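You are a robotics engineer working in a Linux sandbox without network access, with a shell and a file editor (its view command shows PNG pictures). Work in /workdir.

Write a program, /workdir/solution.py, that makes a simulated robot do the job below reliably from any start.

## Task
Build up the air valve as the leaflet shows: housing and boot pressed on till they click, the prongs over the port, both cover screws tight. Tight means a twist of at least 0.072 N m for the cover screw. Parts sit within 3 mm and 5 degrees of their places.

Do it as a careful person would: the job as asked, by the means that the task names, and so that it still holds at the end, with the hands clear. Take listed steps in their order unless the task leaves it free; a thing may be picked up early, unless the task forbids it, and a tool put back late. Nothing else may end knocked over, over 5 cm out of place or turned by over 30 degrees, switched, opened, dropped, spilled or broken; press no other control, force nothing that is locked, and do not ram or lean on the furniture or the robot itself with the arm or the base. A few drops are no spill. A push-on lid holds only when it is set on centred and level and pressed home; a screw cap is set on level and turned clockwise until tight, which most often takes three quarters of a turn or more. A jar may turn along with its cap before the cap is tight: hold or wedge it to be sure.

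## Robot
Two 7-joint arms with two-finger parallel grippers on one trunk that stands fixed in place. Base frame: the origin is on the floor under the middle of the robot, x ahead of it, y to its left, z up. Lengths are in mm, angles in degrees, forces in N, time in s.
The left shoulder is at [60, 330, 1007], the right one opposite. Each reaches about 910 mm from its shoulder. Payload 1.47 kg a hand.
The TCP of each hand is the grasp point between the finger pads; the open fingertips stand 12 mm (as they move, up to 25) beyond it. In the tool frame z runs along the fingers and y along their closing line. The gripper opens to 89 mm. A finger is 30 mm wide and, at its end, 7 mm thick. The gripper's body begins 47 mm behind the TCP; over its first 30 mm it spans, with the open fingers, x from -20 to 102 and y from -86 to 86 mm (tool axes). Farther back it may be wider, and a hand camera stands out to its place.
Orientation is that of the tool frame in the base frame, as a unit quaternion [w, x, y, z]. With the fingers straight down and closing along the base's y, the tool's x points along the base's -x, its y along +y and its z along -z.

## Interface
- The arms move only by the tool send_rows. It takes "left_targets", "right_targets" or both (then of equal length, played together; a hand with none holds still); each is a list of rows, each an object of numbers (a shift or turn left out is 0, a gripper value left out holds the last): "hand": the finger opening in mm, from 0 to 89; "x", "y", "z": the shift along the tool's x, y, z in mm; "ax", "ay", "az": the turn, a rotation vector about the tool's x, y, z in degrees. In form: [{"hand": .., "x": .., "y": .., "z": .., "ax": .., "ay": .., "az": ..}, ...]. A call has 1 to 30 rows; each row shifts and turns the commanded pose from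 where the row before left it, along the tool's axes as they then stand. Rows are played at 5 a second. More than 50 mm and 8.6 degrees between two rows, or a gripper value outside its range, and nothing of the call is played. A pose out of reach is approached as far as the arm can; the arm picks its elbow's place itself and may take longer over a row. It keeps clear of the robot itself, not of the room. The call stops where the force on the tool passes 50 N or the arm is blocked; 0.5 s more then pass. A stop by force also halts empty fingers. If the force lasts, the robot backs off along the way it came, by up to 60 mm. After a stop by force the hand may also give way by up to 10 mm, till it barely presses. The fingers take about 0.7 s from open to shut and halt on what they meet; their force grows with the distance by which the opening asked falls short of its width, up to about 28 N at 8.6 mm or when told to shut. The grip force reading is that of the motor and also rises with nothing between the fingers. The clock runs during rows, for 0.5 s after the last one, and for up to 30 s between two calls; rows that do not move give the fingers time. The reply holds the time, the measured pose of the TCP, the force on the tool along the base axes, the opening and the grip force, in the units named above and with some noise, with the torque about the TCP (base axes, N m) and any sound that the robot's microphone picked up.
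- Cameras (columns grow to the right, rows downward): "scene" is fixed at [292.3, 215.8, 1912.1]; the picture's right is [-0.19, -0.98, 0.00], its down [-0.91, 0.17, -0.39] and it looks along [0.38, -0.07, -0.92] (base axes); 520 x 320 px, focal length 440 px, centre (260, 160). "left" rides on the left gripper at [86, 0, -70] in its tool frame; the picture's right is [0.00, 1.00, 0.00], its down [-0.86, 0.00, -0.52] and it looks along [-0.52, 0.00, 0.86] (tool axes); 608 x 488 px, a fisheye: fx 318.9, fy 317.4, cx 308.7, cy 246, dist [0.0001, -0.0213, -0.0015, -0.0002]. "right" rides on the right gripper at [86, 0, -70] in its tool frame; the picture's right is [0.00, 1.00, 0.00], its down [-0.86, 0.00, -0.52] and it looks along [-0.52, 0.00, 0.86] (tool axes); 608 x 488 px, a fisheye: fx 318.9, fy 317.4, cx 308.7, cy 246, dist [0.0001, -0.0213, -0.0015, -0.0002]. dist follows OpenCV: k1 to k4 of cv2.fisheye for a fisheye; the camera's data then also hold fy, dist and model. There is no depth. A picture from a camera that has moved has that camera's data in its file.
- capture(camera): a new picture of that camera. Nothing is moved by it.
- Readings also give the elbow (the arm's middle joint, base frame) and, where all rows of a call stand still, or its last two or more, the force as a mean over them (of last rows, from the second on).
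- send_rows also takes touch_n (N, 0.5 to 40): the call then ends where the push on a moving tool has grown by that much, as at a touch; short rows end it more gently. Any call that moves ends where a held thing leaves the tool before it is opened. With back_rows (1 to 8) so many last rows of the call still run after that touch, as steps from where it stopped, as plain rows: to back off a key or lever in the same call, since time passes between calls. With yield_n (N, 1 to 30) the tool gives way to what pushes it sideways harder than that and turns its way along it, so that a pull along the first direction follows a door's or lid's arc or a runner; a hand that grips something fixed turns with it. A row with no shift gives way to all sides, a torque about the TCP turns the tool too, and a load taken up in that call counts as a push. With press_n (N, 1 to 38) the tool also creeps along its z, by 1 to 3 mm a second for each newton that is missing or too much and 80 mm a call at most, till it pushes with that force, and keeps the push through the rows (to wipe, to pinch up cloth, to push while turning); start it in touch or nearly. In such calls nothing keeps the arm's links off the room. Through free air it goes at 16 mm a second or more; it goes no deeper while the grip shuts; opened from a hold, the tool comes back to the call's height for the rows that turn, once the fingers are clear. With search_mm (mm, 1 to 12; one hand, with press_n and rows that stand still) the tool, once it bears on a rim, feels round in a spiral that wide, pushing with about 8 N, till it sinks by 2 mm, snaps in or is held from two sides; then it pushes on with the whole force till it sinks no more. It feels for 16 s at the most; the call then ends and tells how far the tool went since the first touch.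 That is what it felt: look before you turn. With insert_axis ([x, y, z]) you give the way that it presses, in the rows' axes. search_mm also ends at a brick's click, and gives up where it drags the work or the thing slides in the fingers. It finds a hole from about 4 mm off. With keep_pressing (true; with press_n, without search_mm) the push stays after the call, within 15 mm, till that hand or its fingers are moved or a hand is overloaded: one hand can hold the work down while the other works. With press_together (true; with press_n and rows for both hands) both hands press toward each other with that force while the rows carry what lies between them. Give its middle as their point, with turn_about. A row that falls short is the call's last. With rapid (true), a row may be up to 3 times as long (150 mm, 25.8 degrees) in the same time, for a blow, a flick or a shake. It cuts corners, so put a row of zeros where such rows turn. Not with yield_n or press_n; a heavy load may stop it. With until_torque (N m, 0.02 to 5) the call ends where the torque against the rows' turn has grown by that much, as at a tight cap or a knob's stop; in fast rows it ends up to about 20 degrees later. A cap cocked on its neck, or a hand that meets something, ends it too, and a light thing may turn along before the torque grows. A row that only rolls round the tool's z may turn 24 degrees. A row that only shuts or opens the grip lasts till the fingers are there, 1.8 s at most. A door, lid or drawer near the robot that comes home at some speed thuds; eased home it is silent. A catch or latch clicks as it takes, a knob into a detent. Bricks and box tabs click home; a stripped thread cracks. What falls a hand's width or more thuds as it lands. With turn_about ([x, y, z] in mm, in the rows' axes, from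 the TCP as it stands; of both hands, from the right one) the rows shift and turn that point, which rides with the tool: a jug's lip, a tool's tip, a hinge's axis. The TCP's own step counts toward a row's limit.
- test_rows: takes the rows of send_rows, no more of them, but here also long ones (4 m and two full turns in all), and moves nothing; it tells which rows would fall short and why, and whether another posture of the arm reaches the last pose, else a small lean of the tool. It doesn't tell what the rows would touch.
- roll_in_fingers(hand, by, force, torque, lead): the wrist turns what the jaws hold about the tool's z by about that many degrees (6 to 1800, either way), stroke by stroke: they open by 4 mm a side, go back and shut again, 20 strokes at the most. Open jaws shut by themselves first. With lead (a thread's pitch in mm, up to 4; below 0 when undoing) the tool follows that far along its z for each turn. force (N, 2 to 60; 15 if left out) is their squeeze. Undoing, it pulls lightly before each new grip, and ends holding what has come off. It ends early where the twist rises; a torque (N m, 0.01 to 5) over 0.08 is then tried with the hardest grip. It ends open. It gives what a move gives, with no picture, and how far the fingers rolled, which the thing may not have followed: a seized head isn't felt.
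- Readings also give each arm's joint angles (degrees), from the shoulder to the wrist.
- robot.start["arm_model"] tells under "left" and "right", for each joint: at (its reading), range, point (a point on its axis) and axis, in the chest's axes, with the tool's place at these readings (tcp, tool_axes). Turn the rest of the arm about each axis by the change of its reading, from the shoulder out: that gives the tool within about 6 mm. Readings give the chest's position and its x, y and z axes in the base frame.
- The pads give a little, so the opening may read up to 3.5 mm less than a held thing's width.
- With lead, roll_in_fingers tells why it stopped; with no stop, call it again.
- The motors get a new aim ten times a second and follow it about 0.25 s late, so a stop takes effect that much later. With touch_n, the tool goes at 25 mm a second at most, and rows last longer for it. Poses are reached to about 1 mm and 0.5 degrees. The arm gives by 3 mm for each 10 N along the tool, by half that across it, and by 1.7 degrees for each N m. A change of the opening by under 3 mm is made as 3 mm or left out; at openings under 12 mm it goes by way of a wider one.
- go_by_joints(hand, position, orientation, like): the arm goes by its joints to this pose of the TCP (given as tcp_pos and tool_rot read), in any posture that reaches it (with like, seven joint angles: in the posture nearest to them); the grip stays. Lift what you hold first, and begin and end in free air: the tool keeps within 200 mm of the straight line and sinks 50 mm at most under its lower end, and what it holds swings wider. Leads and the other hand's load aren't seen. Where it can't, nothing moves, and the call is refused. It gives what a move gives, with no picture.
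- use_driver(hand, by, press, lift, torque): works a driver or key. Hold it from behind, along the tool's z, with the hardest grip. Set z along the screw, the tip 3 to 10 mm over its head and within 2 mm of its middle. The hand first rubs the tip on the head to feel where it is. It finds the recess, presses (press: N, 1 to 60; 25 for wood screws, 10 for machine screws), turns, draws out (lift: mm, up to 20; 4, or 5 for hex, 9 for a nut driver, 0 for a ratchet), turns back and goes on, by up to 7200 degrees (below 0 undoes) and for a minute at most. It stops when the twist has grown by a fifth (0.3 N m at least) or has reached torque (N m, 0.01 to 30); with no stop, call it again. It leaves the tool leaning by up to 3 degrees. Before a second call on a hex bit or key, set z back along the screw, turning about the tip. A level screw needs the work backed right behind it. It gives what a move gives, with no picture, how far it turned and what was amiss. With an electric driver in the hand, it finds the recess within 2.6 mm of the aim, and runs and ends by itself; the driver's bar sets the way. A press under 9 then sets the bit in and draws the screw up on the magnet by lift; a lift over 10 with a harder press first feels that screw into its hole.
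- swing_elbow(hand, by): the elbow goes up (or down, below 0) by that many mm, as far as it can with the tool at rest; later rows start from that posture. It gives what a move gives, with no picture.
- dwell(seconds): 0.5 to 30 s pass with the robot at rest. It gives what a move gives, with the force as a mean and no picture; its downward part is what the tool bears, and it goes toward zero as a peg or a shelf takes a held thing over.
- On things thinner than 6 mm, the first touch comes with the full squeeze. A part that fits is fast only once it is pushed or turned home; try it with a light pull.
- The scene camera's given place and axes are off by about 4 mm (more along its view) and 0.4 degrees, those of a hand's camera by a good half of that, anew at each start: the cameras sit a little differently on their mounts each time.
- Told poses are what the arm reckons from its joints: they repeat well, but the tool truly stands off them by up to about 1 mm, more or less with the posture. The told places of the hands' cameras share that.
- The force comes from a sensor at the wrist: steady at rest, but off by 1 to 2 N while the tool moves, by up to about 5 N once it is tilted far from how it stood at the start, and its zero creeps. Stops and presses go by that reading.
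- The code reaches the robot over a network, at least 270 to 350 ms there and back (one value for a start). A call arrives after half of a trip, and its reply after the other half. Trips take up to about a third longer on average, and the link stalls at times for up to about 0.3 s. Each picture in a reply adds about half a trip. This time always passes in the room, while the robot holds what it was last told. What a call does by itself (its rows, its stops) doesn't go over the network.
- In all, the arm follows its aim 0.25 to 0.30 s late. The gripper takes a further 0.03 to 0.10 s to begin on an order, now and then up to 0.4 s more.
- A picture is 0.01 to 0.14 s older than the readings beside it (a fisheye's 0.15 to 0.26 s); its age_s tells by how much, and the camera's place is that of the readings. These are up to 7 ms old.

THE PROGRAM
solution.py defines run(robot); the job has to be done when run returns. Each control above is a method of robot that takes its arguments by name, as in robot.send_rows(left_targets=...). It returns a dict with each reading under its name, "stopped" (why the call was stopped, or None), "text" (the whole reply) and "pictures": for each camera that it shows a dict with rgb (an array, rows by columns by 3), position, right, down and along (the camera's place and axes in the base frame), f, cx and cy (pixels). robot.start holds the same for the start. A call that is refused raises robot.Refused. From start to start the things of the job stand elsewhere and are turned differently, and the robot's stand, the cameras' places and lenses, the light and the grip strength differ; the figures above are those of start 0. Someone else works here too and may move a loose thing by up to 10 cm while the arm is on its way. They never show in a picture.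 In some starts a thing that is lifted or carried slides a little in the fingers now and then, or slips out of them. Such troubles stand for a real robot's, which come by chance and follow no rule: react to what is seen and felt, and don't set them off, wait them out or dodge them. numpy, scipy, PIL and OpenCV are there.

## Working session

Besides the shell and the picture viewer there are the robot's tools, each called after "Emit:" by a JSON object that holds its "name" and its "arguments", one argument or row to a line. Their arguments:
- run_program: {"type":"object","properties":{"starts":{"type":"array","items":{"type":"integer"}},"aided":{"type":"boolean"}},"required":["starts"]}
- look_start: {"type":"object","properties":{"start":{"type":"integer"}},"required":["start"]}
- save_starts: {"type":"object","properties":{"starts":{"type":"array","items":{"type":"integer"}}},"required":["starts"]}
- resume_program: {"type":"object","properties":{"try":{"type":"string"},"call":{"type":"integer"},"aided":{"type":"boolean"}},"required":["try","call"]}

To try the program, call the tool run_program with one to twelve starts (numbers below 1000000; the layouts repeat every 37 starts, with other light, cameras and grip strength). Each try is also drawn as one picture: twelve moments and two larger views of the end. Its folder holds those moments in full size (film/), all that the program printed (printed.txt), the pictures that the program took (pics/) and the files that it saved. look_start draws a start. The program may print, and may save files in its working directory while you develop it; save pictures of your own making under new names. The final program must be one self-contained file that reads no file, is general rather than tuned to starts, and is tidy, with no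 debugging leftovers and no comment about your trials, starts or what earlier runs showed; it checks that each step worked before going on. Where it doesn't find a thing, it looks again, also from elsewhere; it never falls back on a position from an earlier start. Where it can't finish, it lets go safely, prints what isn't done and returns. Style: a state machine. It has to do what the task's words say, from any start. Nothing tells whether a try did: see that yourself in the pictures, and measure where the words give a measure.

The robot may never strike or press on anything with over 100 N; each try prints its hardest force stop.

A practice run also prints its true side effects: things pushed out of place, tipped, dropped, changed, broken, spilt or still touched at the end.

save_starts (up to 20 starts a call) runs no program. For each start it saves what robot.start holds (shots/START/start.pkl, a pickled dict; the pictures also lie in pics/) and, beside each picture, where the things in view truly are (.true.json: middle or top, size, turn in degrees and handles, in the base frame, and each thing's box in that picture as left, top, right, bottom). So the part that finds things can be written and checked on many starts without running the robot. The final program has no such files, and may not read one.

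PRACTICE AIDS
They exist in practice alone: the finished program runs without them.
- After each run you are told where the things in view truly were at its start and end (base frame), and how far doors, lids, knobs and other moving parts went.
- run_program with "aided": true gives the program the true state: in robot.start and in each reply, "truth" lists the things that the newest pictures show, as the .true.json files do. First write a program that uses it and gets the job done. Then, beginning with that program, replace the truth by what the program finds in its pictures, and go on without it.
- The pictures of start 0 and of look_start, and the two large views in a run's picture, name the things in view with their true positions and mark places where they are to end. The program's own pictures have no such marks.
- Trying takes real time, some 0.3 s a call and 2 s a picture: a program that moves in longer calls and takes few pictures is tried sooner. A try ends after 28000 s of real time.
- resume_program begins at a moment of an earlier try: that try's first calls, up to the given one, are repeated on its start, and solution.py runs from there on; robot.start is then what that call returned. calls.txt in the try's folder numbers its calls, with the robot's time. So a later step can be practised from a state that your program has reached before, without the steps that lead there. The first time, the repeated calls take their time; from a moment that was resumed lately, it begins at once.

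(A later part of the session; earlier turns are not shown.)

```bash
cd /workdir && ls src dev && wc -l src/* && cat src/b3_parts.py && cat /tmp/t2.py
```

```text
dev:
base0.py
build.py
checks.py
collect.py
data.py
dims.py
e1.py
ed.py
expbase.py
fits.pkl
layouts.pkl
lg.sh
lib.py
mk.py
mk.sh
par.sh
seg.sh
t_close.py
t_dbg.py
t_hand.py
t_hand2.py
t_pen.py
t_plan.py
t_plan2.py
t_screw.py
t_search.py
t_search2.py
t_smoke.py
t_survey.py
t_sweep.py
t_verify.py
t_verify2.py
t_verify3.py
t_verify4.py
times.py
truths.py
vt.py
wrap.py

src:
a_geometry.py
b1_shapes.py
b2_models.py
b3_parts.py
c_vision.py
d_arm.py
e_bench.py
f_search.py
g_plan.py
h_job.py
   108 src/a_geometry.py
   152 src/b1_shapes.py
    72 src/b2_models.py
   155 src/b3_parts.py
   220 src/c_vision.py
   237 src/d_arm.py
    58 src/e_bench.py
   326 src/f_search.py
   313 src/g_plan.py
   647 src/h_job.py
  2288 total

# --------------------------------------------------------------------------------------- parts

TIP_GAPS, TIP_LENGTHS = [0, 12, 30, 50, 70, 89], [25.1, 25.8, 25.6, 23.5, 19.5, 12.8]
SCREW_LIES = 80.7           # its tilt on a level surface
THREAD = 2200.0             # about so many degrees take it down to its seat
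TIGHT = 0.075               # N m at the wrist; a little more than it needs


def tip_length(gap):
    """How far the fingertips stand beyond the TCP."""
    return float(np.interp(gap, TIP_GAPS, TIP_LENGTHS))


@dataclass(frozen=True)
class Site:
    """A place where the pads can close on a part to fit it, in the part's frame."""
    width: float
    low: float                  # the height that the lowest corner of the pads comes down to
    leans: tuple = (0, 5, 10, 16, 23, 32, 45)       # of the fingers to the part's axis
    offset: tuple = (0, 0)      # for a wall: where it is
    bearings: tuple = ()        # of the pads' faces, where only certain ones will do
    ask: float = 0.0            # the opening asked for; soft parts are not squeezed fully
    skews = ()

    def tools(self, shape):
        """The tool's poses in the part's frame, each with a cost."""
        directions = self.bearings or ([0] if shape.round else range(0, 360, 15))
        for (order, lean), direction, side in itertools.product(enumerate(self.leans), directions,
                                                                (1, -1)):
            if side > 0 or lean:
                out = heading(direction)
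                across = np.cross(UP, out)
                axes = turn(-side * lean * across) @ np.column_stack([out, -across, -UP])
                lead = np.interp(lean, [0, 10, 45], [-13, -6, 0])
                corner = np.append(self.offset, self.low + 3) + side * lead * out
                yield (pose(corner - axes @ [-13 * side, 0, tip_length(self.width) - 3], axes),
                       0.2 * order + 0.3 * (side < 0))


@dataclass(frozen=True)
class Pinch:
    """A point on a part's axis by which it can be moved to a better place, from any side."""
    width: float
    height: float
    depth: float                # how far the pads reach beyond that point
    ask: float = 0.0
    skews: tuple = ()           # a lying screw may be taken askew: the pads turn it as they close

    def tools(self, shape):
        corners = [(side * (16 - inset), cost) for side in (1, -1)
                   for inset, cost in ((self.depth, 0.3), (0.4 * self.depth, 4))]
        for lean, (across, cost) in itertools.product(range(-180, 180, 5), [(0, 0), *corners]):
            axes = turn([0, lean, 0])
            spot = [across, 0, tip_length(self.width) - self.depth]
            yield pose(self.height * UP - axes @ spot, axes), cost


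@dataclass(eq=False)
class Part:
    """A thing on the bench: how it looks, how it is held, and how it goes into the valve."""
    name: str
    shape: Shape
    colours: tuple
    tilts: tuple                # those at which it may be found
    sharpness: float            # how well its outline shows when it is where the fit says
    solidity: float             # the share of its silhouette that has its colours
    sites: tuple = ()           # of Site and Pinch, the best first
    seat: tuple = (0, 0, 0)     # its foot in the finished valve, in the flange's frame
    leeway: float = 2.0         # how far above its seat it may be let go
    lead_in: float = 25.0       # how far above its seat it begins to meet things
    rests: dict = field(default_factory=lambda: {0: 0})     # tilt when put down: tilt at rest
    reversible: bool = False
    snug: bool = False          # it may need a firm push and some feeling round to go in
    press: Site = None          # where the fingertips press it on till it clicks
    place: np.ndarray = None    # where it was last seen
    fitted: bool = False
    fast: bool = False          # heard to click, or felt to be tight
    attempts: int = 0           # to make it fast
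    setbacks: int = 0
    ruled_out: list = field(default_factory=list)       # spots where it turned out not to be
    shunned: list = field(default_factory=list)         # tool poses of grasps that failed

    @property
    def coiled(self):
        """Springs have play in their seats, and their coils look much alike when shifted."""
        return "spring" in self.name

    @property
    def cloud(self):
        return apply(self.place, self.shape.skin)


STANDS_OR_LIES = {0: 0, 14: 0, 90: 90}


def screw(hole):
    askew = [Pinch(width, height, 2.8, skews=(*skews, *(-skew for skew in skews)))
             for width, height, skews in ((9.5, 15.5, (4, 8)), (12, 15, (12, 16, 20)),
                                          (16, 14, (25, 30, 35, 40)), (9.5, 8, (4, 8, 12)),
                                          (18.5, 12, (45, 50, 55, 60, 65)),
                                          (19.5, 9, (70, 75, 80, 85, 90)))]
    return Part("cover screw", SCREW, ("steel",), (0, 25, SCREW_LIES, 180), 0.36, 0.55,
                (Site(8.4, 12.3, (SCREW_LIES, 0, 10, 20, 35, 50, 65)), Pinch(8.4, 16, 3.2),
                 Pinch(3.8, 8, 2.6), *askew),
                (*hole, 46.4), 2.1, 14, dict.fromkeys((SCREW_LIES, 60, 100, 120), SCREW_LIES))


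def parts_in_order():
    """The parts in the order of the leaflet."""
    slight = (0, 5, 10, 16, 23)
    walls = [Site(width, 43.5, (0, 12, 20, 28, 36), tuple(radius * heading(at)[:2]),
                  (at + 90, at + 270))
             for at, radius, width in ((180, 34, 13.6), (221, 34, 13.6), (139, 34, 13.6),
                                       (35, 35.3, 16.2), (-35, 35.3, 16.2))]
    return [
        Part("inlet spring", INLET_SPRING, ("green",), (0, 25, 90), 0.42, 0.8,
             (Site(24.6, 21, (42, 50)), Pinch(24.6, 16, 7), Pinch(24.6, 26, 3)),
             (0, 0, -41.5), 15.5, 46, STANDS_OR_LIES, reversible=True),
        Part("inlet poppet", POPPET, ("rubber", "brass"), (0, 30, 65, 125), 0.55, 0.7,
             (Site(12, 24, (10, 0, 20, 30)), Pinch(12, 29, 5)),
             (0, 0, -25.5), 4.0, 30),
        Part("fibre gasket", GASKET, ("red",), (0, 12), 0.55, 0.7,
             (Site(63.9, -3.6, slight), Site(63.9, -2, (0, 5, 10)), Site(63.9, 0.2, (0,))),
             (0, 0, 0.3), 5.2, 9, reversible=True),
        Part("piston housing", HOUSING, ("steel",), (0, 12, 24), 0.5, 0.75,
             (Site(13.6, 42.4, (0, 6, 12), (-34, 0), (90, 270)),
              Site(21.8, 42.4, (0, 6, 12), (38.1, 0), (90, 270)), *walls),
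             (0, 0, -4.5), 2.4, 24, press=Site(76, HOUSING.height, slight, bearings=(0, 180))),
        Part("piston spring", PISTON_SPRING, ("red",), (0, 25, 90), 0.42, 0.8,
             (Site(29.9, 23, (5, 0, 10, 16)), Site(29.9, 26, (10, 16)), Pinch(29.9, 19, 7)),
             (0, 0, -7.5), 17.0, 62, STANDS_OR_LIES, reversible=True, snug=True),
        Part("valve piston", PISTON, ("steel",), (0, 30), 0.6, 0.8,
             (Site(14, 33, (5, 0, 10, 16, 23, 32)),), (0, 0, 15.5), 4.5, 40),
        Part("rubber buffer", BUFFER, ("rubber",), (0, 25, 90), 0.65, 0.8,
             (Site(33, 3, ask=29), Pinch(33, 6.5, 5, ask=29)),
             (0, 0, 39.5), 9.0, 27, {0: 0, 25: 0}, reversible=True, snug=True),
        Part("thrust ring", RING, ("brass",), (0, 15), 0.6, 0.8,
             (Site(38, -1.5, slight), Site(38, 0.5, (0, 5, 10))),
             (0, 0, 53.5), 3.5, 13, reversible=True),
        Part("top cover", COVER, ("brown",), (0, 13), 0.47, 0.8,
             (Site(51.3, 10.5, slight),), (0, 0, 46.5), 2.2, 20),
        *map(screw, SCREW_HOLES),
        Part("plunger", PLUNGER, ("steel",), (0, 90), 0.35, 0.35,
             (Site(11.5, 24), Site(11.5, 20, (50, 60, 70, 80, 90)), Pinch(11.5, 18, 4)),
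             (0, 0, 61.3), 5.0, 21, {90: 90}, reversible=True, snug=True),
        Part("dust boot", BOOT, ("rubber",), (0, 30, 90, 125, 180), 0.55, 0.8,
             (Site(31, 2.5, ask=28), Site(31, 1, (50, 60, 70, 80, 90), ask=28),
              Pinch(31, 5.5, 4.5, ask=28)),
             (0, 0, 68.4), 4.5, 35, {0: 0, 30: 0, 45: 0, 125: 125}, snug=True,
             press=Site(15, BOOT.height, slight))]


def screwdriver():
    return Part("screwdriver", DRIVER, ("brass", "rubber"), (86,), 0.45, 0.6)
exec(open('/workdir/dev/t_plan2.py').read().split('if __name__')[0])
for run,i in (('038_start62',7),('038_start57',82)):
    d=load_run(run);job=job_at(d,i);sc=job.scene;p=job.part;t0=time.time();p.shunned.clear()
    print(run,d['states'][i]['state'],p.name,round(tilt_of(p.place)),p.place[:3,3]-sc.board[:3,3])
    for _ in range(4):
        pl=job.planner().plan();print('  ',pl and desc(p,pl,sc.board[:3,3]),round(time.time()-t0),flush=True)
        if not pl or pl.final: break
        p.place=rested(p,pl.goal)
```

```bash
cd /workdir && cat src/g_plan.py
```

```text
# ------------------------------------------------------------------------------------ planning

CAMERA_PLACE = np.array([86.0, 0.0, -70.0])
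BACK_OF_HAND = [(-27, 27, -51, 51, -100, -82), (-32, 32, -50, 50, -122, -100),
                (-38, 38, -48, 48, -150, -122), (-42, 42, -42, 42, -285, -150),
                (-58, 0, -13, 13, -126, -82), (45, 110, -20, 20, -125, -50)]
UNDERSIDE = 48 * unit(lattice([-1, -0.4, 0.4, 1], [-1, -0.4, 0.4, 1], [-0.7]))      # of a link
ABOVE_LOOSE_THINGS = 835.0


@functools.cache
def hand_points(gap):
    """Points close together on the fingers, and far apart on the rest of the hand."""
    boxes = np.vstack([gripper_boxes(gap), BACK_OF_HAND])
    fingers = boxes[:, 5] > -5
    return (np.vstack([box_points(box, 2.5, edges_only=True) for box in boxes[fingers]]),
            np.vstack([box_points(box, 12) for box in boxes[~fingers]]))


@functools.cache
def hand_corners(gap):
    boxes = [*gripper_boxes(gap), *BACK_OF_HAND]
    return np.vstack([box_points(box + np.array([1, -1, 0, 0, 1, -1]), 50) for box in boxes])


def lowest_finger(tool, gap):
    return apply(tool, hand_points(round(gap))[0])[:, 2].min()


def forearm_clearance(arm, relief, tools):
    """How far the wrist and the forearm stay above everything at these poses."""
    back, wrist, forearm = arm.wrist(tools)
    spine = [(back + wrist) / 2] + [wrist - along * forearm for along in range(0, 200, 45)]
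    points = np.stack(spine, -2)[..., None, :] + UNDERSIDE
    return (points[..., 2] - relief.height(points, 16)).min((-1, -2))


def crowding(relief, tools, gaps, sink):
    """How tight it is for the hand at these poses; infinite where it runs into something."""
    cost = np.zeros(len(tools))
    for kind, margin, penalty in ((0, 0, np.inf), (1, 1, np.inf), (0, 1, 5.0), (1, 3, 5.0),
                                  (0, 3, 1.5), (0, 6, 0.5), (1, 6, 2.0), (1, 16, 1.0)):
        points = np.vstack([hand_points(round(gap))[kind] for gap in gaps])
        left = np.flatnonzero(np.isfinite(cost))
        cost[left[relief.clearance(tools[left], points, margin) < 3 * kind - sink]] += penalty
    return cost


def cheapest(arm, relief, tools, costs, gaps, rise, sink):
    """The index and the whole cost of the best of the tool poses; the arm can also rise there."""
    best, order = (None, np.inf), np.flatnonzero(tools[:, 2, 2] < 0.1)
    order = order[relief.clearance(tools[order], hand_corners(round(max(gaps))), 0) > -sink]
    if not len(order):
        return best
    costs = (np.zeros(len(tools)) + costs)[order] + arm.effort_of_lift(tools[order], rise)
    costs[forearm_clearance(arm, relief, tools[order]) < 8] = np.inf
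    for batch in np.array_split(np.argsort(costs), 1 + len(costs) // 12):
        batch = batch[costs[batch] < best[1]]
        if not len(batch):
            break
        total = costs[batch] + crowding(relief, tools[order[batch]], gaps, sink)
        if total.min() < best[1]:
            best = (order[batch[total.argmin()]], total.min())
    return best


def turns_from(tools, other):
    """By how many degrees each of the poses is turned against the other."""
    trace = np.sum(tools[:, :3, :3] * other[:3, :3], (1, 2))
    return np.degrees(np.arccos(np.clip((trace - 1) / 2, -1, 1)))


def flipped(shape):
    return pose(shape.height * UP, turn([180, 0, 0]))


def spun(place, step):
    """The pose turned about its own axis, in steps that begin with its y axis level."""
    level = bearing(np.cross(place[2, :3], UP)) if tilt_of(place) % 180 > 1 else 0
    return np.array([place @ pose(rotation=turn((spin + level + 90) * UP))
                     for spin in range(0, 360, step)])


@dataclass
class Plan:
    """How a part gets from where it lies to its seat, or to a better place to take it from."""
    arm: Arm
    site: Site | Pinch
    hold: np.ndarray            # the part's pose in the tool's frame
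    cost: float
    pick: np.ndarray = None     # the tool's pose at the grasp
    opening: float = 0.0
    goal: np.ndarray = None     # the part's pose when it is let go
    final: bool = False

    @property
    def target(self):
        return self.goal @ inverse(self.hold)

    @property
    def holding(self):
        """Whether the closed fingers still have the part between them."""
        site = self.site
        least, most = (1, site.width + 10) if isinstance(site, Pinch) else (
            site.width - 4.5, site.width + 3)
        return (site.ask - 1 if site.ask else least) < self.arm.gap < most and not self.arm.dropped


def best_of(plans, complete, within=-0.2):
    """The plans completed, the cheapest first; those much dearer than that one are left out."""
    done, least = [], np.inf
    for plan in sorted(filter(None, plans), key=lambda plan: plan.cost):
        if plan.cost > least + within:
            break
        if plan := complete(plan):
            done.append(plan)
            least = min(least, plan.cost)
    return sorted(done, key=lambda plan: plan.cost)


class Planner:
    """Chooses arm, grasp and goal for a part, against a relief of everything else."""

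    DEAD_END = 30.0     # the cost of a resting place from which the part cannot be fitted at once

    def __init__(self, part, seat, relief, arms):
        self.part, self.seat, self.relief, self.arms = part, seat, relief, arms
        self.grasps = [Plan(arm, site, inverse(tool), min(rank, 2 + rank / 3) + cost)
                       for rank, site in enumerate(part.sites)
                       for tool, cost in site.tools(part.shape) for arm in arms]

    def poses_like(self, place, step=10):
        """All poses of the part that look the same as this one."""
        return spun(place, step) if self.part.shape.round else place[None]

    def starts(self, place, skews=()):
        """The poses that the part can be taken to have, once the pads have closed on it."""
        poses, centre = self.poses_like(place), apply(place, self.part.shape.centre)
        if skews:
            return np.array([turned(start, skew * UP, centre)
                             for start in poses if abs(start[2, 1]) < 0.2 for skew in skews])
        return np.vstack([poses, poses @ flipped(self.part.shape)] if self.part.reversible
                         else [poses])

    def taking(self, plan, starts):
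        """The plan, completed with the best way to take the part; None if there is none."""
        tools, width, best = starts @ inverse(plan.hold), plan.site.width, None
        costs = sum(3 * np.clip(1 - turns_from(tools, failed) / 50, 0, 1)
                    for failed in self.part.shunned)
        for room, least, penalty in ((1.5, 12, 5), (5, 14, 0), (2.6, 14, 2)):
            opening = max(width + 2 * room, least)
            index, cost = cheapest(plan.arm, self.relief, tools, plan.cost + costs + penalty,
                                   (width, opening), 12, 1.0)
            if index is not None and (not best or cost < best.cost):
                best = replace(plan, pick=tools[index], opening=opening, cost=cost)
            if not best or best.cost < plan.cost + 2:
                break
        return best

    def toward(self, plan, goals, costs, rise, sink):
        """The plan, completed with the best of the goals; None if the hand can take none."""
        index, cost = cheapest(plan.arm, self.relief, goals @ inverse(plan.hold), plan.cost + costs,
                               (plan.site.width + 2,), rise, sink)
        return None if index is None else replace(plan, goal=goals[index], cost=cost)

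    def to_seat(self, plan, near=None):
        """The plan, completed with the seat; with `near`, the tool stays close to that pose."""
        goals = self.poses_like(self.seat, 5)
        costs = 0.0 if near is None else turns_from(goals @ inverse(plan.hold), near) / 10
        plan = self.toward(plan, goals, costs, self.part.lead_in, self.part.leeway - 0.5)
        return plan and replace(plan, final=True)

    def fittings(self):
        return [self.to_seat(plan) for plan in self.grasps if isinstance(plan.site, Site)]

    def direct(self, place):
        """The best plan that takes the part from this place straight to its seat."""
        taking = functools.partial(self.taking, starts=self.starts(place))
        return next(iter(best_of(self.fittings, taking)), None)

    def rests(self):
        """Poses in which to let the part go on a free spot, and what fitting it then costs."""
        shape, goals, costs = self.part.shape, [], []
        yaws = [0] if shape.round else range(0, 360, 20)
        for rank, spot in enumerate(self.relief.free_spots(min(shape.radius, 36) + 3, 5)):
            onward = {}
            for tilt in set(self.part.rests.values()):
                plans = [self.direct(shifted(s, spot)) for s in stances(shape, [tilt], yaws, 20)]
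                dear = [plan.cost if plan else self.DEAD_END for plan in plans]
                onward[tilt] = ndimage.uniform_filter1d(np.array(dear), 3, mode="wrap")
            for tilt, rest in self.part.rests.items():
                for stance, cost in zip(stances(shape, [tilt], yaws, 20),
                                        itertools.cycle(onward[rest])):
                    place = shifted(stance, spot)
                    if self.relief.clearance(place, shape.skin, 5) > -1:
                        goals.append(self.poses_like(place, 10 if rest == 0 else 90))
                        costs += [cost + 0.5 * rank + abs(tilt - rest) / 8] * len(goals[-1])
        return np.vstack(goals or [np.zeros((0, 4, 4))]), np.array(costs)

    def to_rest(self, plan):
        """The plan, completed with a free spot to put the part down on."""
        goals, costs = self.rests
        nearness = np.linalg.norm((goals - plan.pick @ plan.hold)[:, :2, 3], axis=1) < 50
        return self.toward(plan, goals, costs + 10 * nearness * (costs >= self.DEAD_END), 15, 1.0)

    def relay(self):
        """The best plan that takes the part to a free spot."""
        starts = {site: self.starts(self.part.place, site.skews) for site in self.part.sites}
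        takings = best_of(self.grasps, lambda plan: self.taking(plan, starts[plan.site]), 5)
        return next(iter(best_of(takings, self.to_rest)), None)

    def plan(self, dearest=9.0):
        """A plan straight to the seat or, where that is awkward, one by way of a free spot."""
        direct = self.direct(self.part.place)
        if direct and direct.cost < dearest:
            return direct
        relay = self.relay()
        return relay if relay and (not direct or relay.cost < direct.cost - 1) else direct

    def drag(self, arm, with_screw):
        """The cost and the tool poses of a stroke that draws a screw out to the arm's side.

        The shut fingers come down beyond its head, as far as the relief `with_screw` lets them.
        """
        head, way = apply(self.part.place, [0, 0, 16]), arm.side * with_screw.board[:3, 1]
        blades, costs, tips = [], [], hand_points(0)[0][hand_points(0)[0][:, 2] > 10]
        for lean, toward, twist in lattice(span(10, 55, 3), span(20, 90, 5), span(-20, 40, 10)):
            along = turn(lean * np.cross(heading(-arm.side * toward), UP)) @ -UP
            rotation = tool_rotation(along, -arm.side * twist)
            for inset in (2, 5, 9, 16):
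                edge = rotation @ [inset - 16, -6.5 * arm.side, tip_length(0)]
                height = self.relief.height(head) - (tips @ rotation[2]).min()
                if height + edge[2] < self.relief.height(head) + 3:
                    blades.append(pose([*(head - edge)[:2], height], rotation))
                    costs.append(15 * abs(rotation[2, 1]) + 12 / inset)
        blades, best = np.array(blades), (np.inf, [])
        for beyond in (15, 10, 6):
            tools = blades - (pose(beyond * way) - np.eye(4))
            lift = -with_screw.clearance(tools, tips, 0)
            tools[:, 2, 3] += lift
            index, cost = cheapest(arm, self.relief, tools, np.where(
                lift < 4.5, costs + 0.5 * lift + 25 / beyond, np.inf), (0,), 8, 0.5)
            if cost < best[0]:
                best, above = (cost, [tools[index]]), lift[index] * UP
        cost, stroke = best
        for distance in np.arange(5, 110 - (head - with_screw.board[:3, 3]) @ way, 15):
            if stroke:
                tools = blades + (pose(distance * way + above) - np.eye(4))
                turns = turns_from(tools, stroke[-1])
                index, _ = cheapest(arm, self.relief, tools,
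                                    np.where(turns < 12, costs + turns / 6, np.inf), (0,), 8, 0.5)
                if index is None:
                    break
                stroke.append(tools[index])
        return cost + 20 / max(len(stroke) - 1, 1e-9), stroke

    def press(self):
        """The arm and the tool's pose with which the fingertips bear on the part at its seat."""
        top = apply(self.part.place, self.part.shape.height * UP)
        seats = self.poses_like(pose([*top[:2], self.seat[2, 3]], self.seat))
        options = [(cost + effort, arm, tool)
                   for grasp, cost in self.part.press.tools(self.part.shape)
                   for arm in self.arms
                   for tool, effort in zip(seats @ grasp, arm.effort_of_lift(seats @ grasp, 8))]
        return min(options, key=lambda option: option[0])[1:]


def lookouts(arm, relief, points, count):
    """Tool poses from which the arm's camera sees the points well, from different sides."""
    centre = points.mean(0)
    outward, tools, costs = arm.outward(centre), [], []
    for distance, (lean, aside), twist in itertools.product(
            (75, 105, 135, 175, 220), [(0, 0), (10, 0), (20, 0), (30, 0), (40, 0), (30, 50),
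                                       (30, -50)], range(-120, 121, 20)):
        along = turn(lean * np.cross(heading(bearing(outward) + aside), UP)) @ -UP
        tools.append(pose(centre - distance * along,
                          tool_rotation(along, bearing(outward) + twist)))
        costs.append(distance / 40 + abs(aside) / 50)
    tools = np.array(tools)
    costs = costs + arm.effort(tools)
    fingers, rest = hand_points(round(OPEN))
    costs[relief.clearance(tools, np.vstack([fingers[::3], rest]), 16) < 12] = np.inf
    eyes = tools[:, :3, :3] @ CAMERA_PLACE + tools[:, :3, 3]
    for i in np.flatnonzero(np.isfinite(costs)):
        costs[i] += 6 * relief.hides(points, eyes[i]).mean()
    sights, chosen = unit(eyes - centre), []
    while len(chosen) < count and np.isfinite(costs.min()):
        best = costs.argmin()
        chosen.append(tools[best])
        costs += 4 * np.clip(1 - angles(sights, sights[best]) / 42, 0, 1)
        costs += abs(arm.twist(tools) - arm.twist(tools[best])) / 200
    return chosen


def route(arm, relief, goal, gap, load):
    """Poses over the hand and over the goal between which it and its load clear everything."""
    points = np.vstack([load, *(group[::2] for opening in {round(arm.gap), round(gap)}
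                                for group in hand_points(opening))])
    ends, distance = np.array([arm.aim, goal]), np.linalg.norm((goal - arm.aim)[:2, 3])
    small = distance < 12 and turns_from(ends, goal)[0] < 12
    margin, needed = (1, min(3, relief.clearance(ends, points, 1).min() - 1)) if small else (10, 9)
    lowest = ends[:, 2, 3].min()
    if distance > 50:
        lowest = max(lowest, ABOVE_LOOSE_THINGS - (ends[:, 2, :3] @ points.T).min())
    for height in np.arange(lowest, lowest + 350, 20):
        up, over = (arm.leaned(raised(end, max(height - end[2, 3], 0)), -1.0) for end in ends)
        across = [arm.leaned(tool, -2.0) for tool in (up, *arm.path(up, over, 14))]
        if relief.clearance(np.array(across), points, margin).min() >= needed:
            return up, over
    raise Trouble("no free way was found")
```

```bash
cd /workdir && cat src/h_job.py
```

```text
# ------------------------------------------------------------------------------------- the job

SEARCH_ORDER = ({"screwdriver"}, {"piston housing"}, {"top cover"}, {"valve piston"},
                {"fibre gasket"}, {"piston spring"}, {"inlet spring"}, {"thrust ring"},
                {"inlet poppet", "rubber buffer", "dust boot"}, {"plunger", "cover screw"})
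GUIDES = {"piston spring": ["piston housing"], "valve piston": ["piston housing"],
          "rubber buffer": ["valve piston"], "thrust ring": ["valve piston"],
          "top cover": ["piston housing"], "cover screw": ["piston housing", "top cover"],
          "plunger": ["top cover"], "dust boot": ["top cover"]}      # what each part goes into


def joint_merit(things, sightings):
    """How well the sightings explain things that look alike; no two can be in one place."""
    seen = [(apply(sighting.place, thing.shape.centre), thing.shape.profile[:, 0].max())
            for thing, sighting in zip(things, sightings) if sighting.place is not None]
    clash = any(np.linalg.norm((a - b)[:2]) < 0.8 * (radius_a + radius_b) + 3
                for (a, radius_a), (b, radius_b) in itertools.combinations(seen, 2))
    return -1.0 if clash else sum(sighting.merit for sighting in sightings)


class Scene:
    """What is known of the bench."""

    def __init__(self, valve):
        self.valve = pose(valve[:3, 3], turn(bearing(valve[:3, 0]) * UP))
        self.board = self.valve @ inverse(FLANGE_ON_BOARD)
        self.board[2, 3] = BOARD_TOP
        self.parts = parts_in_order()
        self.things = [*self.parts, screwdriver()]
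        self.cloth = self.leaflet = np.zeros((0, 3))

    def named(self, name):
        return next(part for part in self.parts if part.name == name)

    def due(self):
        """The part whose turn it is. Screws that the valve would shut in are moved first."""
        screws = [part for part in self.parts if part.shape is SCREW]
        first = []
        if all(screw.fitted for screw in screws):
            first = [screw for screw in screws if not screw.fast and screw.attempts < 3]
        elif not self.named("piston housing").fitted:
            first = [screw for screw in screws if screw.setbacks < 8 and self.behind_valve(screw)]
        return next(iter(first + [part for part in self.parts if not part.fitted]), None)

    def behind_valve(self, part):
        if part.place is None:
            return False
        x, y, _ = apply(inverse(self.valve) @ part.place, part.shape.centre)
        return x > 45 and abs(y) < (125 if x < 110 else 75)

    def assembly(self):
        """The valve as far as it is built, as (shape, pose)."""
        return [(BODY, self.valve)] + [(p.shape, p.place) for p in self.parts if p.fitted]

    def fixed(self):
        solids = [(BOARD, self.board), *self.assembly()]
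        return [apply(place, shape.skin) for shape, place in solids] + [self.leaflet]

    def loose(self, but=None):
        return [thing for thing in self.things
                if thing.place is not None and not thing.fitted and thing is not but]

    def relief(self, but=None):
        return Relief(self.board, [*self.fixed(), self.cloth, *(t.cloud for t in self.loose(but))])

    def finder(self, part, views, leave_out=()):
        fixed = self.fixed()
        return Finder(part, views, Relief(self.board, fixed),
                      fixed[1:] + [t.cloud for t in self.loose(part) if t not in leave_out])

    def rivals(self, part):
        """The parts that could be taken for this one."""
        return [other for other in self.parts
                if not other.fitted and other.shape is not part.shape
                and set(other.colours) & set(part.colours)
                and 0.45 < other.shape.radius / part.shape.radius < 2.2]

    def seat(self, part):
        """The part's pose in the finished valve, lined up with the parts that it goes into."""
        seat = self.valve @ pose(part.seat)
        guides = [self.named(name) for name in GUIDES.get(part.name, ())]
        if guides:
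            tops = [apply(g.place, [*part.seat[:2], g.shape.height]) for g in guides]
            seat[:2, 3] = np.mean(tops, 0)[:2]
            if not guides[0].shape.round:
                seat[:3, :3] = turn(bearing(guides[0].place[:3, 0]) * UP)
        return seat

    def unlike(self, part, view):
        """A mask of the view, without those pieces of the valve that have the part's colours."""
        mask, alike = view.open.copy(), [(BODY, self.valve)] * ("steel" in part.colours)
        alike += [(p.shape, p.place) for p in self.parts if p.fitted and p.colours == part.colours]
        for shape, place in alike:
            skin = apply(place, shape.skin)
            cover_up(view, mask, skin[view.unhidden(skin, self.assembly())])
        return mask

    def on_valve(self, part, views):
        """The pose of a part at or near its seat; None if it is not seen there."""
        def attempt(guess, doubt):
            place, support = fit(part.shape, guess, views, doubt, self.assembly())
            sharpness = borne_out(support) / part.sharpness
            share = colour_share(part, place, views, masks, self.assembly())
            return min(sharpness, 1.25) * share / np.sqrt(part.solidity), sharpness, place

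        seat, masks = self.seat(part), [self.unlike(part, view) for view in views]
        merit, sharpness, place = attempt(seat, (2, 2, 2, 3, 3, 3))
        if sharpness < 0.8 or merit < 0.45:
            guesses = [seat @ pose(height * UP, stance) for height in span(-4, part.lead_in - 4, 7)
                       for stance in stances(part.shape, (0, 15, 30), [0], 60)]
            guesses += resting_guesses(part, views, masks, Relief(self.board, self.fixed()),
                                       seat[:3, 3])
            merit, _, place = max([(1.25 * merit, sharpness, place)]
                                  + [attempt(guess, (4, 4, 4, 8, 8, 8)) for guess in guesses],
                                  key=lambda found: found[0])
        return place if merit > 0.4 else None

    def is_seated(self, part):
        """Whether the part was seen at its seat; springs have more play than the rest."""
        offset = inverse(self.seat(part)) @ part.place
        play = 1.7 if part.coiled else 1.0
        unpressed = part.leeway if part.press and not part.fast else 0.0
        return (np.linalg.norm(offset[:2, 3]) < 3 * play and tilt_of(offset) < 6.5 * play
                and offset[2, 3] < 2.5 * play + unpressed)

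    def search(self, views):
        """Finds all loose things roughly, the most distinct ones first."""
        xs, ys = (self.board[i, 3] + np.arange(*BENCH[2 * i:2 * i + 2], 2.5) for i in (0, 1))
        self.leaflet = apply(find_leaflet(views, self.board), LEAFLET_STAND)
        for thing in self.loose():
            thing.place = None
        for names in SEARCH_ORDER:
            group = [thing for thing in self.things if thing.name in names and not thing.fitted]
            choices = [self.finder(thing, views).search(xs, ys, 1 + (thing.shape is SCREW))
                       for thing in group]
            best = max(itertools.product(*choices), key=functools.partial(joint_merit, group))
            for thing, sighting in zip(group, best):
                thing.place = sighting.place
        blue = mosaic(views, [view.colours["blue"] for view in views], xs, ys, TABLE_TOP + 20)
        blue = cv2.morphologyEx(np.uint8(blue > 0.5), cv2.MORPH_OPEN, disc(4))
        cloth = lattice(xs, ys, [TABLE_TOP + 50])[blue.ravel() > 0]
        self.cloth = cloth[np.linalg.norm((cloth - self.valve[:3, 3])[:, :2], axis=1) > 200]


def overview(eye):
    """The tool's pose with its camera at the eye, looking about straight down."""
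    rotation = tool_rotation(turn([0, -18, 0]) @ -UP, 0)
    return pose(eye - rotation @ CAMERA_PLACE, rotation)


class State(Enum):
    ORIENT = auto()
    SURVEY = auto()
    LOCATE = auto()
    DRAG = auto()
    PICK = auto()
    PUT_DOWN = auto()
    AIM = auto()
    SEAT = auto()
    PRESS = auto()
    VERIFY = auto()
    TIGHTEN = auto()
    RECOVER = auto()
    FINISH = auto()
    DONE = auto()


class Groping:
    """Where a seat may still be, as the odds of small level offsets from where it was seen."""

    def __init__(self, closing):
        self.offsets = lattice(*[span(-5, 5, 0.25)] * 2, [0])
        along = unit(np.cross(closing, UP))     # a part's place is less sure along the pads
        spread = np.square(self.offsets @ closing / 0.7) + np.square(self.offsets @ along / 1.1)
        self.odds, self.highest = (1 + spread / 4) ** -3, -np.inf

    @property
    def best(self):
        return self.offsets[self.odds.argmax()]

    def missed(self, offset):
        """Notes a try that stopped too high; if it went deeper than others, the seat is near."""
        distance = np.linalg.norm((self.offsets - offset)[:, :2], axis=1)
        self.odds *= 1 - 0.97 * np.exp(-0.5 * (distance / 0.75) ** 4)
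        if offset[2] < self.highest - 2.8:
            self.odds *= np.exp(-0.5 * (distance / 1.2) ** 2) + 0.02
        self.highest = max(self.highest, offset[2])


class Job:
    """The state machine: each state is a method that returns the next state."""

    MOST_SETBACKS = 14          # for one part

    def __init__(self, robot):
        self.robot = robot
        self.arms = [Arm(robot, "left"), Arm(robot, "right")]
        self.arm = self.arms[0]     # the one at work; the other stays aside
        self.scene = self.part = None
        self.views = []             # the last close looks at the part
        self.plan = None            # only while the part is held
        self.orientings = self.surveys = 0

    def run(self):
        state = State.ORIENT
        while state is not State.DONE:
            try:
                state = getattr(self, state.name.lower())()
            except (Trouble, self.robot.Refused) as trouble:
                print(f"{state.name}: {trouble}")
                state = State.RECOVER

    def next_state(self):
        """Takes up the part whose turn it is."""
        if self.scene is None:
            return State.ORIENT if self.orientings < 4 else State.FINISH
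        self.part = self.scene.due()
        if self.part is None or self.part.setbacks > self.MOST_SETBACKS:
            return State.FINISH
        if self.part.fitted:
            return State.TIGHTEN
        if self.part.place is None:
            return State.SURVEY
        reach = np.linalg.norm((self.part.place - self.scene.valve)[:2, 3])
        return State.VERIFY if reach < 65 and self.part.place[2, 3] > 800 else State.LOCATE

    # What several states share

    def planner(self):
        return Planner(self.part, self.scene.seat(self.part), self.scene.relief(self.part),
                       self.arms)

    def nearest_arm(self, point):
        return min(self.arms, key=lambda arm: np.linalg.norm(arm.shoulder - point)
                   - 40 * (arm is self.arm))

    def travel(self, arm, goal, gap=None):
        """Takes the arm, with what it holds, to the goal; the other one goes aside first."""
        relief = self.scene.relief(self.part if self.plan else None)
        load = apply(self.plan.hold, self.part.shape.skin[::3]) if self.plan else np.zeros((0, 3))
        if arm is not self.arm:
            self.travel(self.arm, self.arm.home)
            self.arm = arm
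        arm.untangle()
        goal, opening = arm.leaned(goal, -1), arm.gap if gap is None else gap
        up, over = route(arm, relief, goal, opening, load)
        if relief.clearance(goal, np.vstack(hand_points(round(opening))), 8) > 0:
            arm.move(up, over, goal, gap=gap)
            return
        arm.move(up, over, gap=gap)
        if arm.feel(goal, 6, step=5):
            raise Trouble(f"the {arm.name} hand met something on its way down")

    def inspect(self, arm, cloud):
        """Close views of the top of a cloud of points; more of them after setbacks."""
        top, views = cloud[cloud[:, 2] >= np.percentile(cloud[:, 2], 50)], []
        for tool in lookouts(arm, self.scene.relief(), top[::1 + len(top) // 60],
                             2 + min(self.part.setbacks // 2, 2)):
            self.travel(arm, tool, OPEN)
            views.append(classify(arm.look(), self.scene.board))
        if not views:
            raise Trouble("there is no place to look from")
        return views

    def check_hold(self):
        """Makes sure that the part is in the fingers; returns by how much it has moved there."""
        plan, part, hold, shown = self.plan, self.part, self.plan.hold, 1.0
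        if isinstance(plan.site, Site):
            hold, shown = pose_in_hand(part.shape, hold, self.arm.look(), not part.coiled)
            self.arm.dropped |= plan.site.ask > 0 and shown < 0.05
        if not plan.holding:
            raise Trouble(f"the {part.name} is not in the fingers")
        self.plan = replace(plan, hold=hold)
        if shown < 0.45 * part.sharpness:
            return np.inf
        return np.linalg.norm(apply(hold - plan.hold, part.shape.skin), axis=1).max()

    def let_go(self):
        """Opens the fingers as far as there is room and lifts them clear of the part."""
        arm, part, relief = self.arm, self.part, self.scene.relief(self.part)
        width = max(arm.gap, self.plan.site.width if isinstance(self.plan.site, Site) else 0)
        roomy = [gap for gap in (width + 9, width + 6)
                 if relief.clearance(arm.tool, hand_points(round(gap))[0], 1) > -1]
        part.place, self.plan = arm.tool @ self.plan.hold, None
        arm.grip(max(*roomy, width + 4, 14))
        arm.rise(10, step=5)
        arm.rise(max(5, part.cloud[:, 2].max() + 12 - lowest_finger(arm.aim, arm.gap)))

    # The states

    def orient(self):
        """Finds the board and the valve body, and calibrates the cameras on the body's flange."""
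        self.orientings += 1
        for arm in [arm for arm in self.arms if not arm.park(arm.home)]:
            arm.park(arm.home)
        views = []
        for arm in self.arms:
            arm.mount, arm.zoom = np.eye(4), 1.0
            arm.move(overview([630 - 30 * self.orientings, 180 * arm.side, 1180]), gap=OPEN)
            views.append(classify(arm.look(), pose([620, 30, BOARD_TOP])))
            arm.move(arm.home)
        board = fit(BOARD, find_board(views), views, (8, 8, 0.3, 0.05, 0.05, 2))[0]
        flange, views = pose([*board[:2, 3], BOARD_TOP], board) @ FLANGE_ON_BOARD, []
        for arm in self.arms:
            outward = arm.outward(flange[:3, 3])
            for distance, lean, twist in ((70, 0, -90), (70, 0, 0), (70, 0, 90), (80, 25, 0)):
                along = turn(lean * np.cross(outward, UP)) @ -UP
                arm.move(arm.leaned(pose(flange[:3, 3] - distance * along,
                                         tool_rotation(along, bearing(outward) + twist)), 3))
                views.append(arm.look())
            arm.move(raised(arm.aim, 60), arm.home)
< truncated lines 313-338 >
... scene, part = self.scene, self.part
        spot = apply(part.place, part.shape.centre)
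        self.views = self.inspect(self.nearest_arm(spot), part.cloud)
        finder = scene.finder(part, self.views)
        sighting = finder.examine(spot, 4)
        centre = apply(sighting.place, part.shape.centre)
        if np.linalg.norm((centre - spot)[:2]) > 8:
            sighting = max(sighting, finder.examine(centre, 4), key=lambda found: found.merit)
        for rival in scene.rivals(part):
            other = scene.finder(rival, self.views, [part]).examine(spot)
            if other.convincing and other.merit > sighting.merit + 0.3:
                print(f"What was taken for the {part.name} is the {rival.name}.")
                elsewhere = rival.place is not None and np.linalg.norm(
                    (rival.place - other.place)[:2, 3]) > 25
                part.place, rival.place = rival.place if elsewhere else None, other.place
                break
        else:
            if sighting.convincing:
                part.place = sighting.place
                return State.PICK
            print(f"The {part.name} is not where it was.")
            sighting = finder.search(*(spot[:2, None] + np.arange(-125, 125, 2.5)))[0]
            part.place = sighting.place if sighting.convincing else None
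        if part.setbacks % 2:
            part.ruled_out.append(spot)
        part.setbacks += 1
        return self.next_state()

    def drag(self):
        """Draws a screw out from behind the valve, where the fingers cannot close on it."""
        screw, planner = self.part, self.planner()
        (_, stroke), arm = min(((planner.drag(arm, self.scene.relief()), arm) for arm in self.arms),
                               key=lambda option: option[0][0])
        if len(stroke) < 2:
            screw.setbacks += 3
            raise Trouble("a screw is out of the fingers' reach")
        self.travel(arm, raised(stroke[0], 20), 0)
        arm.move(raised(stroke[0], 12))
        arm.steady(raised(stroke[0], 12), 0.6)
        arm.feel(raised(stroke[0], -5), 3, step=2)
        start = arm.tool
        stroke = [start] + [raised(tool, (start - stroke[0])[2, 3]) for tool in stroke[1:]]
        arm.play([tool for ends in itertools.pairwise(stroke) for tool in arm.path(*ends, 4)],
                 touch_n=12)
        screw.place = shifted(screw.place, (arm.tool - start)[:3, 3] * [0.8, 0.8, 0])
        screw.setbacks += 1
        arm.rise(25)
        return State.LOCATE

    def pick(self):
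        """Takes the part, after a last look from just above it."""
        part, planner = self.part, self.planner()
        in_turn = part is next(other for other in self.scene.parts if not other.fitted)
        plan = planner.plan() if in_turn else planner.relay()
        if not plan and part.shape is SCREW and self.scene.behind_valve(part):
            return State.DRAG
        if not plan:
            part.setbacks += 3
            raise Trouble(f"no way was found to take the {part.name}")
        arm, closing = plan.arm, plan.pick[:3, 1]
        if self.views[0].arm is not arm:
            self.views = self.inspect(arm, part.cloud)
        depth = part.cloud[:, 2].max() - lowest_finger(plan.pick, plan.opening)
        back = (depth + 4) * unit(UP - closing * closing[2])
        self.travel(arm, shifted(plan.pick, back + 12 * UP), plan.opening)
        view, doubt = classify(arm.look(), self.scene.board), (2, 2, 0.1, 0.5, 0.5, 2)
        part.shunned.append(plan.pick)
        if self.scene.finder(part, [view]).refine(part.place, doubt).sharpness < 0.45:
            raise Trouble(f"the {part.name} is no longer seen under the hand")
        place = self.scene.finder(part, [*self.views, view]).refine(part.place, doubt).place
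        grasp, part.place = place @ inverse(part.place) @ plan.pick, place

        arm.move(shifted(grasp, back))
        arm.steady(shifted(grasp, back), 0.6)
        grasp = self.reach_down(grasp, planner.relief)
        error = inverse(arm.tool) @ grasp
        error = pose(error[:3, 3] * [1, 0, 1], turn(turn_of(error) * [0, 1, 0]))
        arm.grip(plan.site.ask or (plan.site.width - 14 if plan.site.width > 30 else 0))
        if not plan.holding:
            arm.grip(plan.opening)
            raise Trouble(f"the fingers did not close well on the {part.name}")
        self.plan = replace(plan, pick=arm.tool, hold=error @ plan.hold)
        arm.rise(8, step=4)
        arm.rise(22)
        swayed = self.check_hold() > 6
        part.shunned.pop()
        return State.AIM if plan.final and not (swayed and part.setbacks < 6) else State.PUT_DOWN

    def reach_down(self, grasp, relief):
        """Lowers the open fingers round the part and returns where they belong.

        Where the fingertips come close to the bench, they take their height from a touch on it.
        """
        arm = self.arm
        room = relief.clearance(grasp, hand_points(round(arm.gap))[0], -1)
        if not arm.feel(raised(grasp, -room - 2.5) if room < 2.5 else grasp, 3, step=2.5):
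            return grasp if room >= 2.5 else arm.tool
        excess = (arm.tool - grasp)[2, 3] + (room if room < 2.5 else 0)
        if excess > 2.6:
            raise Trouble(f"the fingers met something on the way to the {self.part.name}")
        closing_sink = max(tip_length(self.part.sites[0].width) - tip_length(arm.gap), 0)
        if self.part.shape.height > 3:
            arm.rise(max(room if room < 2.5 else 0.7, closing_sink + 0.4))
        elif closing_sink > 1:      # a flat part is only caught with the tips on the bench
            arm.rise(closing_sink - 0.7)
        return raised(grasp, excess if room < 2.5 else 0)

    def put_down(self):
        """Sets the part on a free spot, or back where it was, to take it anew."""
        plan = self.plan
        if plan.final:
            plan = self.planner().to_rest(plan) or replace(plan, goal=plan.pick @ plan.hold)
        self.plan = replace(plan, final=False)
        self.travel(self.arm, raised(plan.target, 14))
        self.check_hold()
        self.arm.feel(raised(self.plan.target, -4), step=2)
        self.let_go()
        self.part.shunned.clear()
        self.part.setbacks += 1
        return self.next_state()

    def aim(self):
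        """Brings the part over its seat, allowing for the way it sits in the fingers."""
        planner, near = self.planner(), self.plan.target
        for _ in range(4):
            plan = planner.to_seat(self.plan, near)
            if not plan:
                break
            self.plan, near = plan, plan.target
            above = self.arm.leaned(raised(plan.target, self.part.lead_in + 4), -1)
            if np.linalg.norm((above - self.arm.aim)[:3, 3]) < 2:
                return State.SEAT
            self.travel(self.arm, above)
            if self.check_hold() > 6 and self.part.setbacks < 6:
                break
        print(f"The {self.part.name} has shifted in the fingers.")
        return State.PUT_DOWN

    def seat(self):
        """Lowers the part by touch; where it stops too high, tries a little to each side."""
        arm, part = self.arm, self.part
        groping, height = Groping(self.plan.target[:3, 1]), part.lead_in + 1
        if part.shape is SCREW:     # the cover beside the hole tells where the screw's tip is
            rim = COVER_TOP - part.seat[2]
            offset = self.lower(5.5 * unit([*part.seat[:2], 0]), height)
            error = np.clip(offset[2] - rim, -3, 3)
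            self.plan = replace(self.plan, goal=raised(self.plan.goal, error))
            groping.missed([*offset[:2], rim])
            arm.rise(4)
        plan, arm.clicked = self.plan, False
        for _ in range(4):
            for _ in range(1 if part.snug else 6):
                offset = self.lower(groping.best, height)
                if offset[2] < part.leeway:
                    part.fast = arm.clicked and part.press is not None
                    self.let_go()
                    return State.VERIFY
                groping.missed(offset)
                height = max(min(part.lead_in + 1, offset[2] + 7), offset[2] + 4)
                arm.rise(height - offset[2])
            if self.check_hold() > 2.5:
                part.setbacks += 1
                return State.AIM
            self.plan = plan
        raise Trouble(f"the {part.name} would not go in")

    def lower(self, aside, height):
        """Comes down beside the goal; returns the part's offset from the goal where it stops."""
        arm, part, plan = self.arm, self.part, self.plan

        def offset():
            return (arm.tool @ plan.hold - plan.goal)[:3, 3]

        target = shifted(plan.target, aside)
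        arm.move(raised(target, height))
        arm.steady(raised(target, height))
        arm.feel(raised(target, -2.5), step=2)
        if part.snug and offset()[2] > part.leeway and plan.holding:
            arm.push(8, search_mm=3)
        elif 0 < offset()[2] - part.leeway < 1.5:
            arm.feel(raised(target, -2.5), 3.5, step=1)
        if not plan.holding:
            raise Trouble(f"the {part.name} left the fingers")
        return offset()

    def verify(self):
        """Looks whether the part sits where it belongs; one that does not is taken again."""
        scene, part = self.scene, self.part
        part.place = seat = scene.seat(part)
        self.views = self.inspect(self.nearest_arm(seat[:3, 3]) if part.setbacks % 2 else self.arm,
                                  part.cloud)
        part.place = scene.on_valve(part, self.views)
        if part.fast and (part.place is None or not scene.is_seated(part)):
            part.place = seat
        if part.place is None or not scene.is_seated(part):
            print(f"The {part.name} is not on its seat.")
            part.setbacks += 1
            lost = part.place is None or part.setbacks > self.MOST_SETBACKS
            return self.next_state() if lost else State.PICK
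        if part.press and not part.fast and part.attempts < 3:
            return State.PRESS
        if not part.shape.round:
            level = pose(part.place[:3, 3], turn(bearing(part.place[:3, 0]) * UP))
            part.place = fit(part.shape, level, self.views, (2, 2, 1, 0.02, 0.02, 3),
                             scene.assembly())[0]
        part.fitted = True
        return self.next_state()

    def press(self):
        """Presses the part on with the fingertips till it clicks."""
        part = self.part
        part.attempts += 1
        arm, tool = self.planner().press()
        self.travel(arm, raised(tool, 22), part.press.width)
        arm.move(raised(tool, 14))
        arm.steady(raised(tool, 14))
        arm.clicked = False
        arm.feel(raised(tool, -5), 3, step=2)
        for force in (20, 27, 34):
            arm.push(force)
            part.fast = arm.clicked
            if part.fast:
                break
        arm.rise(28)
        return State.VERIFY

    def tighten(self):
        """Turns a screw down between the pads, stroke by stroke, till it stands the full twist.

        The fingertips hover just over the cover: on it they would rub, and any higher they
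        would lose the low head. They come down across the cover's ear, clear of its boss.
        """
        screw = self.part
        head = np.append(self.scene.seat(screw)[:2, 3], self.scene.valve[2, 3] + COVER_TOP)
        arm = min(self.arms, key=lambda arm: np.linalg.norm(arm.shoulder - head))
        tool = arm.leaned(pose(head + tip_length(15) * UP, tool_rotation(-UP, 90)), -1, 0.25)
        screw.fitted = False        # after a trouble it is looked at anew
        screw.attempts += 1
        self.travel(arm, raised(tool, 25), 15)
        arm.move(raised(tool, 14))
        arm.steady(raised(tool, 14))
        unloaded, turned_by, proofs, misses = arm.force[2], 0.0, 0, 0
        arm.feel(raised(tool, -3), step=2)
        tool[2, 3] = arm.push(max(4, unloaded + 3))
        for _ in range(22):
            hover = np.interp(turned_by / THREAD, [0.5, 0.8], [1.6, 0.4])
            arm.roll_back(raised(tool, hover), 4.5)
            arm.level_off(tool[2, 3] + hover, 0.1 + hover / 3)
            spin, held = arm.spin, arm.grip(0) > 5
            free = arm.tool[2, 3] > tool[2, 3] and arm.force[2] < unloaded + 2
            if not held:
                turned_by, misses = max(turned_by, 0.8 * THREAD), misses + 1
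            elif turned_by > 0.7 * THREAD and self.stands_twist() and free:
                proofs += 1
                arm.roll(45, 3)     # all that the pads can give before they slip
            else:
                arm.roll(155 - arm.spin, until_torque=0.2)
            turned_by += arm.spin - spin
            arm.grip(13)
            if proofs == 2 or misses == 5 or turned_by > 1.6 * THREAD:
                break
        arm.rise(22)
        arm.roll(-arm.spin)
        if not proofs:
            raise Trouble("a screw does not get tight")
        screw.fitted = screw.fast = True
        return self.next_state()

    def stands_twist(self):
        return "torque" in (self.arm.roll(20, 2, until_torque=TIGHT) or "")

    def recover(self):
        """Gets the hand clear after a trouble; what it still holds is then put down."""
        arm, part = self.arm, self.part
        if part:
            part.setbacks += 1
        if self.plan and not self.plan.holding:
            part.place, self.plan = arm.tool @ self.plan.hold, None
            fall = self.scene.relief(part).clearance(part.place, part.shape.skin, 0)
            part.place = raised(part.place, -fall)
        elif part and not self.plan and not part.fitted and part.setbacks % 5 == 4:
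            part.place = None       # what was taken for it may be something else
        with contextlib.suppress(Trouble, self.robot.Refused):
            if not self.plan and arm.gap < 14:
                arm.grip(14)
            arm.aim = arm.tool
            arm.rise(40, step=10)
        if self.plan and part.setbacks <= self.MOST_SETBACKS + 2:
            self.plan = replace(self.plan, final=True)
            return State.PUT_DOWN
        return self.next_state()

    def finish(self):
        """Takes the hands clear and tells what, if anything, is not done."""
        with contextlib.suppress(Trouble, self.robot.Refused):
            if self.plan:
                self.arm.feel(raised(self.arm.aim, TABLE_TOP - self.arm.aim[2, 3]))
                self.let_go()
            if self.scene:
                self.travel(self.arm, self.arm.home, OPEN)
        parts = self.scene.parts if self.scene else parts_in_order()
        undone = [f"fit the {part.name}" for part in parts if not part.fitted]
        undone += [f"{'press home' if part.press else 'tighten'} the {part.name}" for part in parts
                   if (part.press or part.shape is SCREW) and not part.fast]
        print("Not done: " + ", ".join(undone) if undone else "The valve is built up.")
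        return State.DONE


def run(robot):
    Job(robot).run()
```

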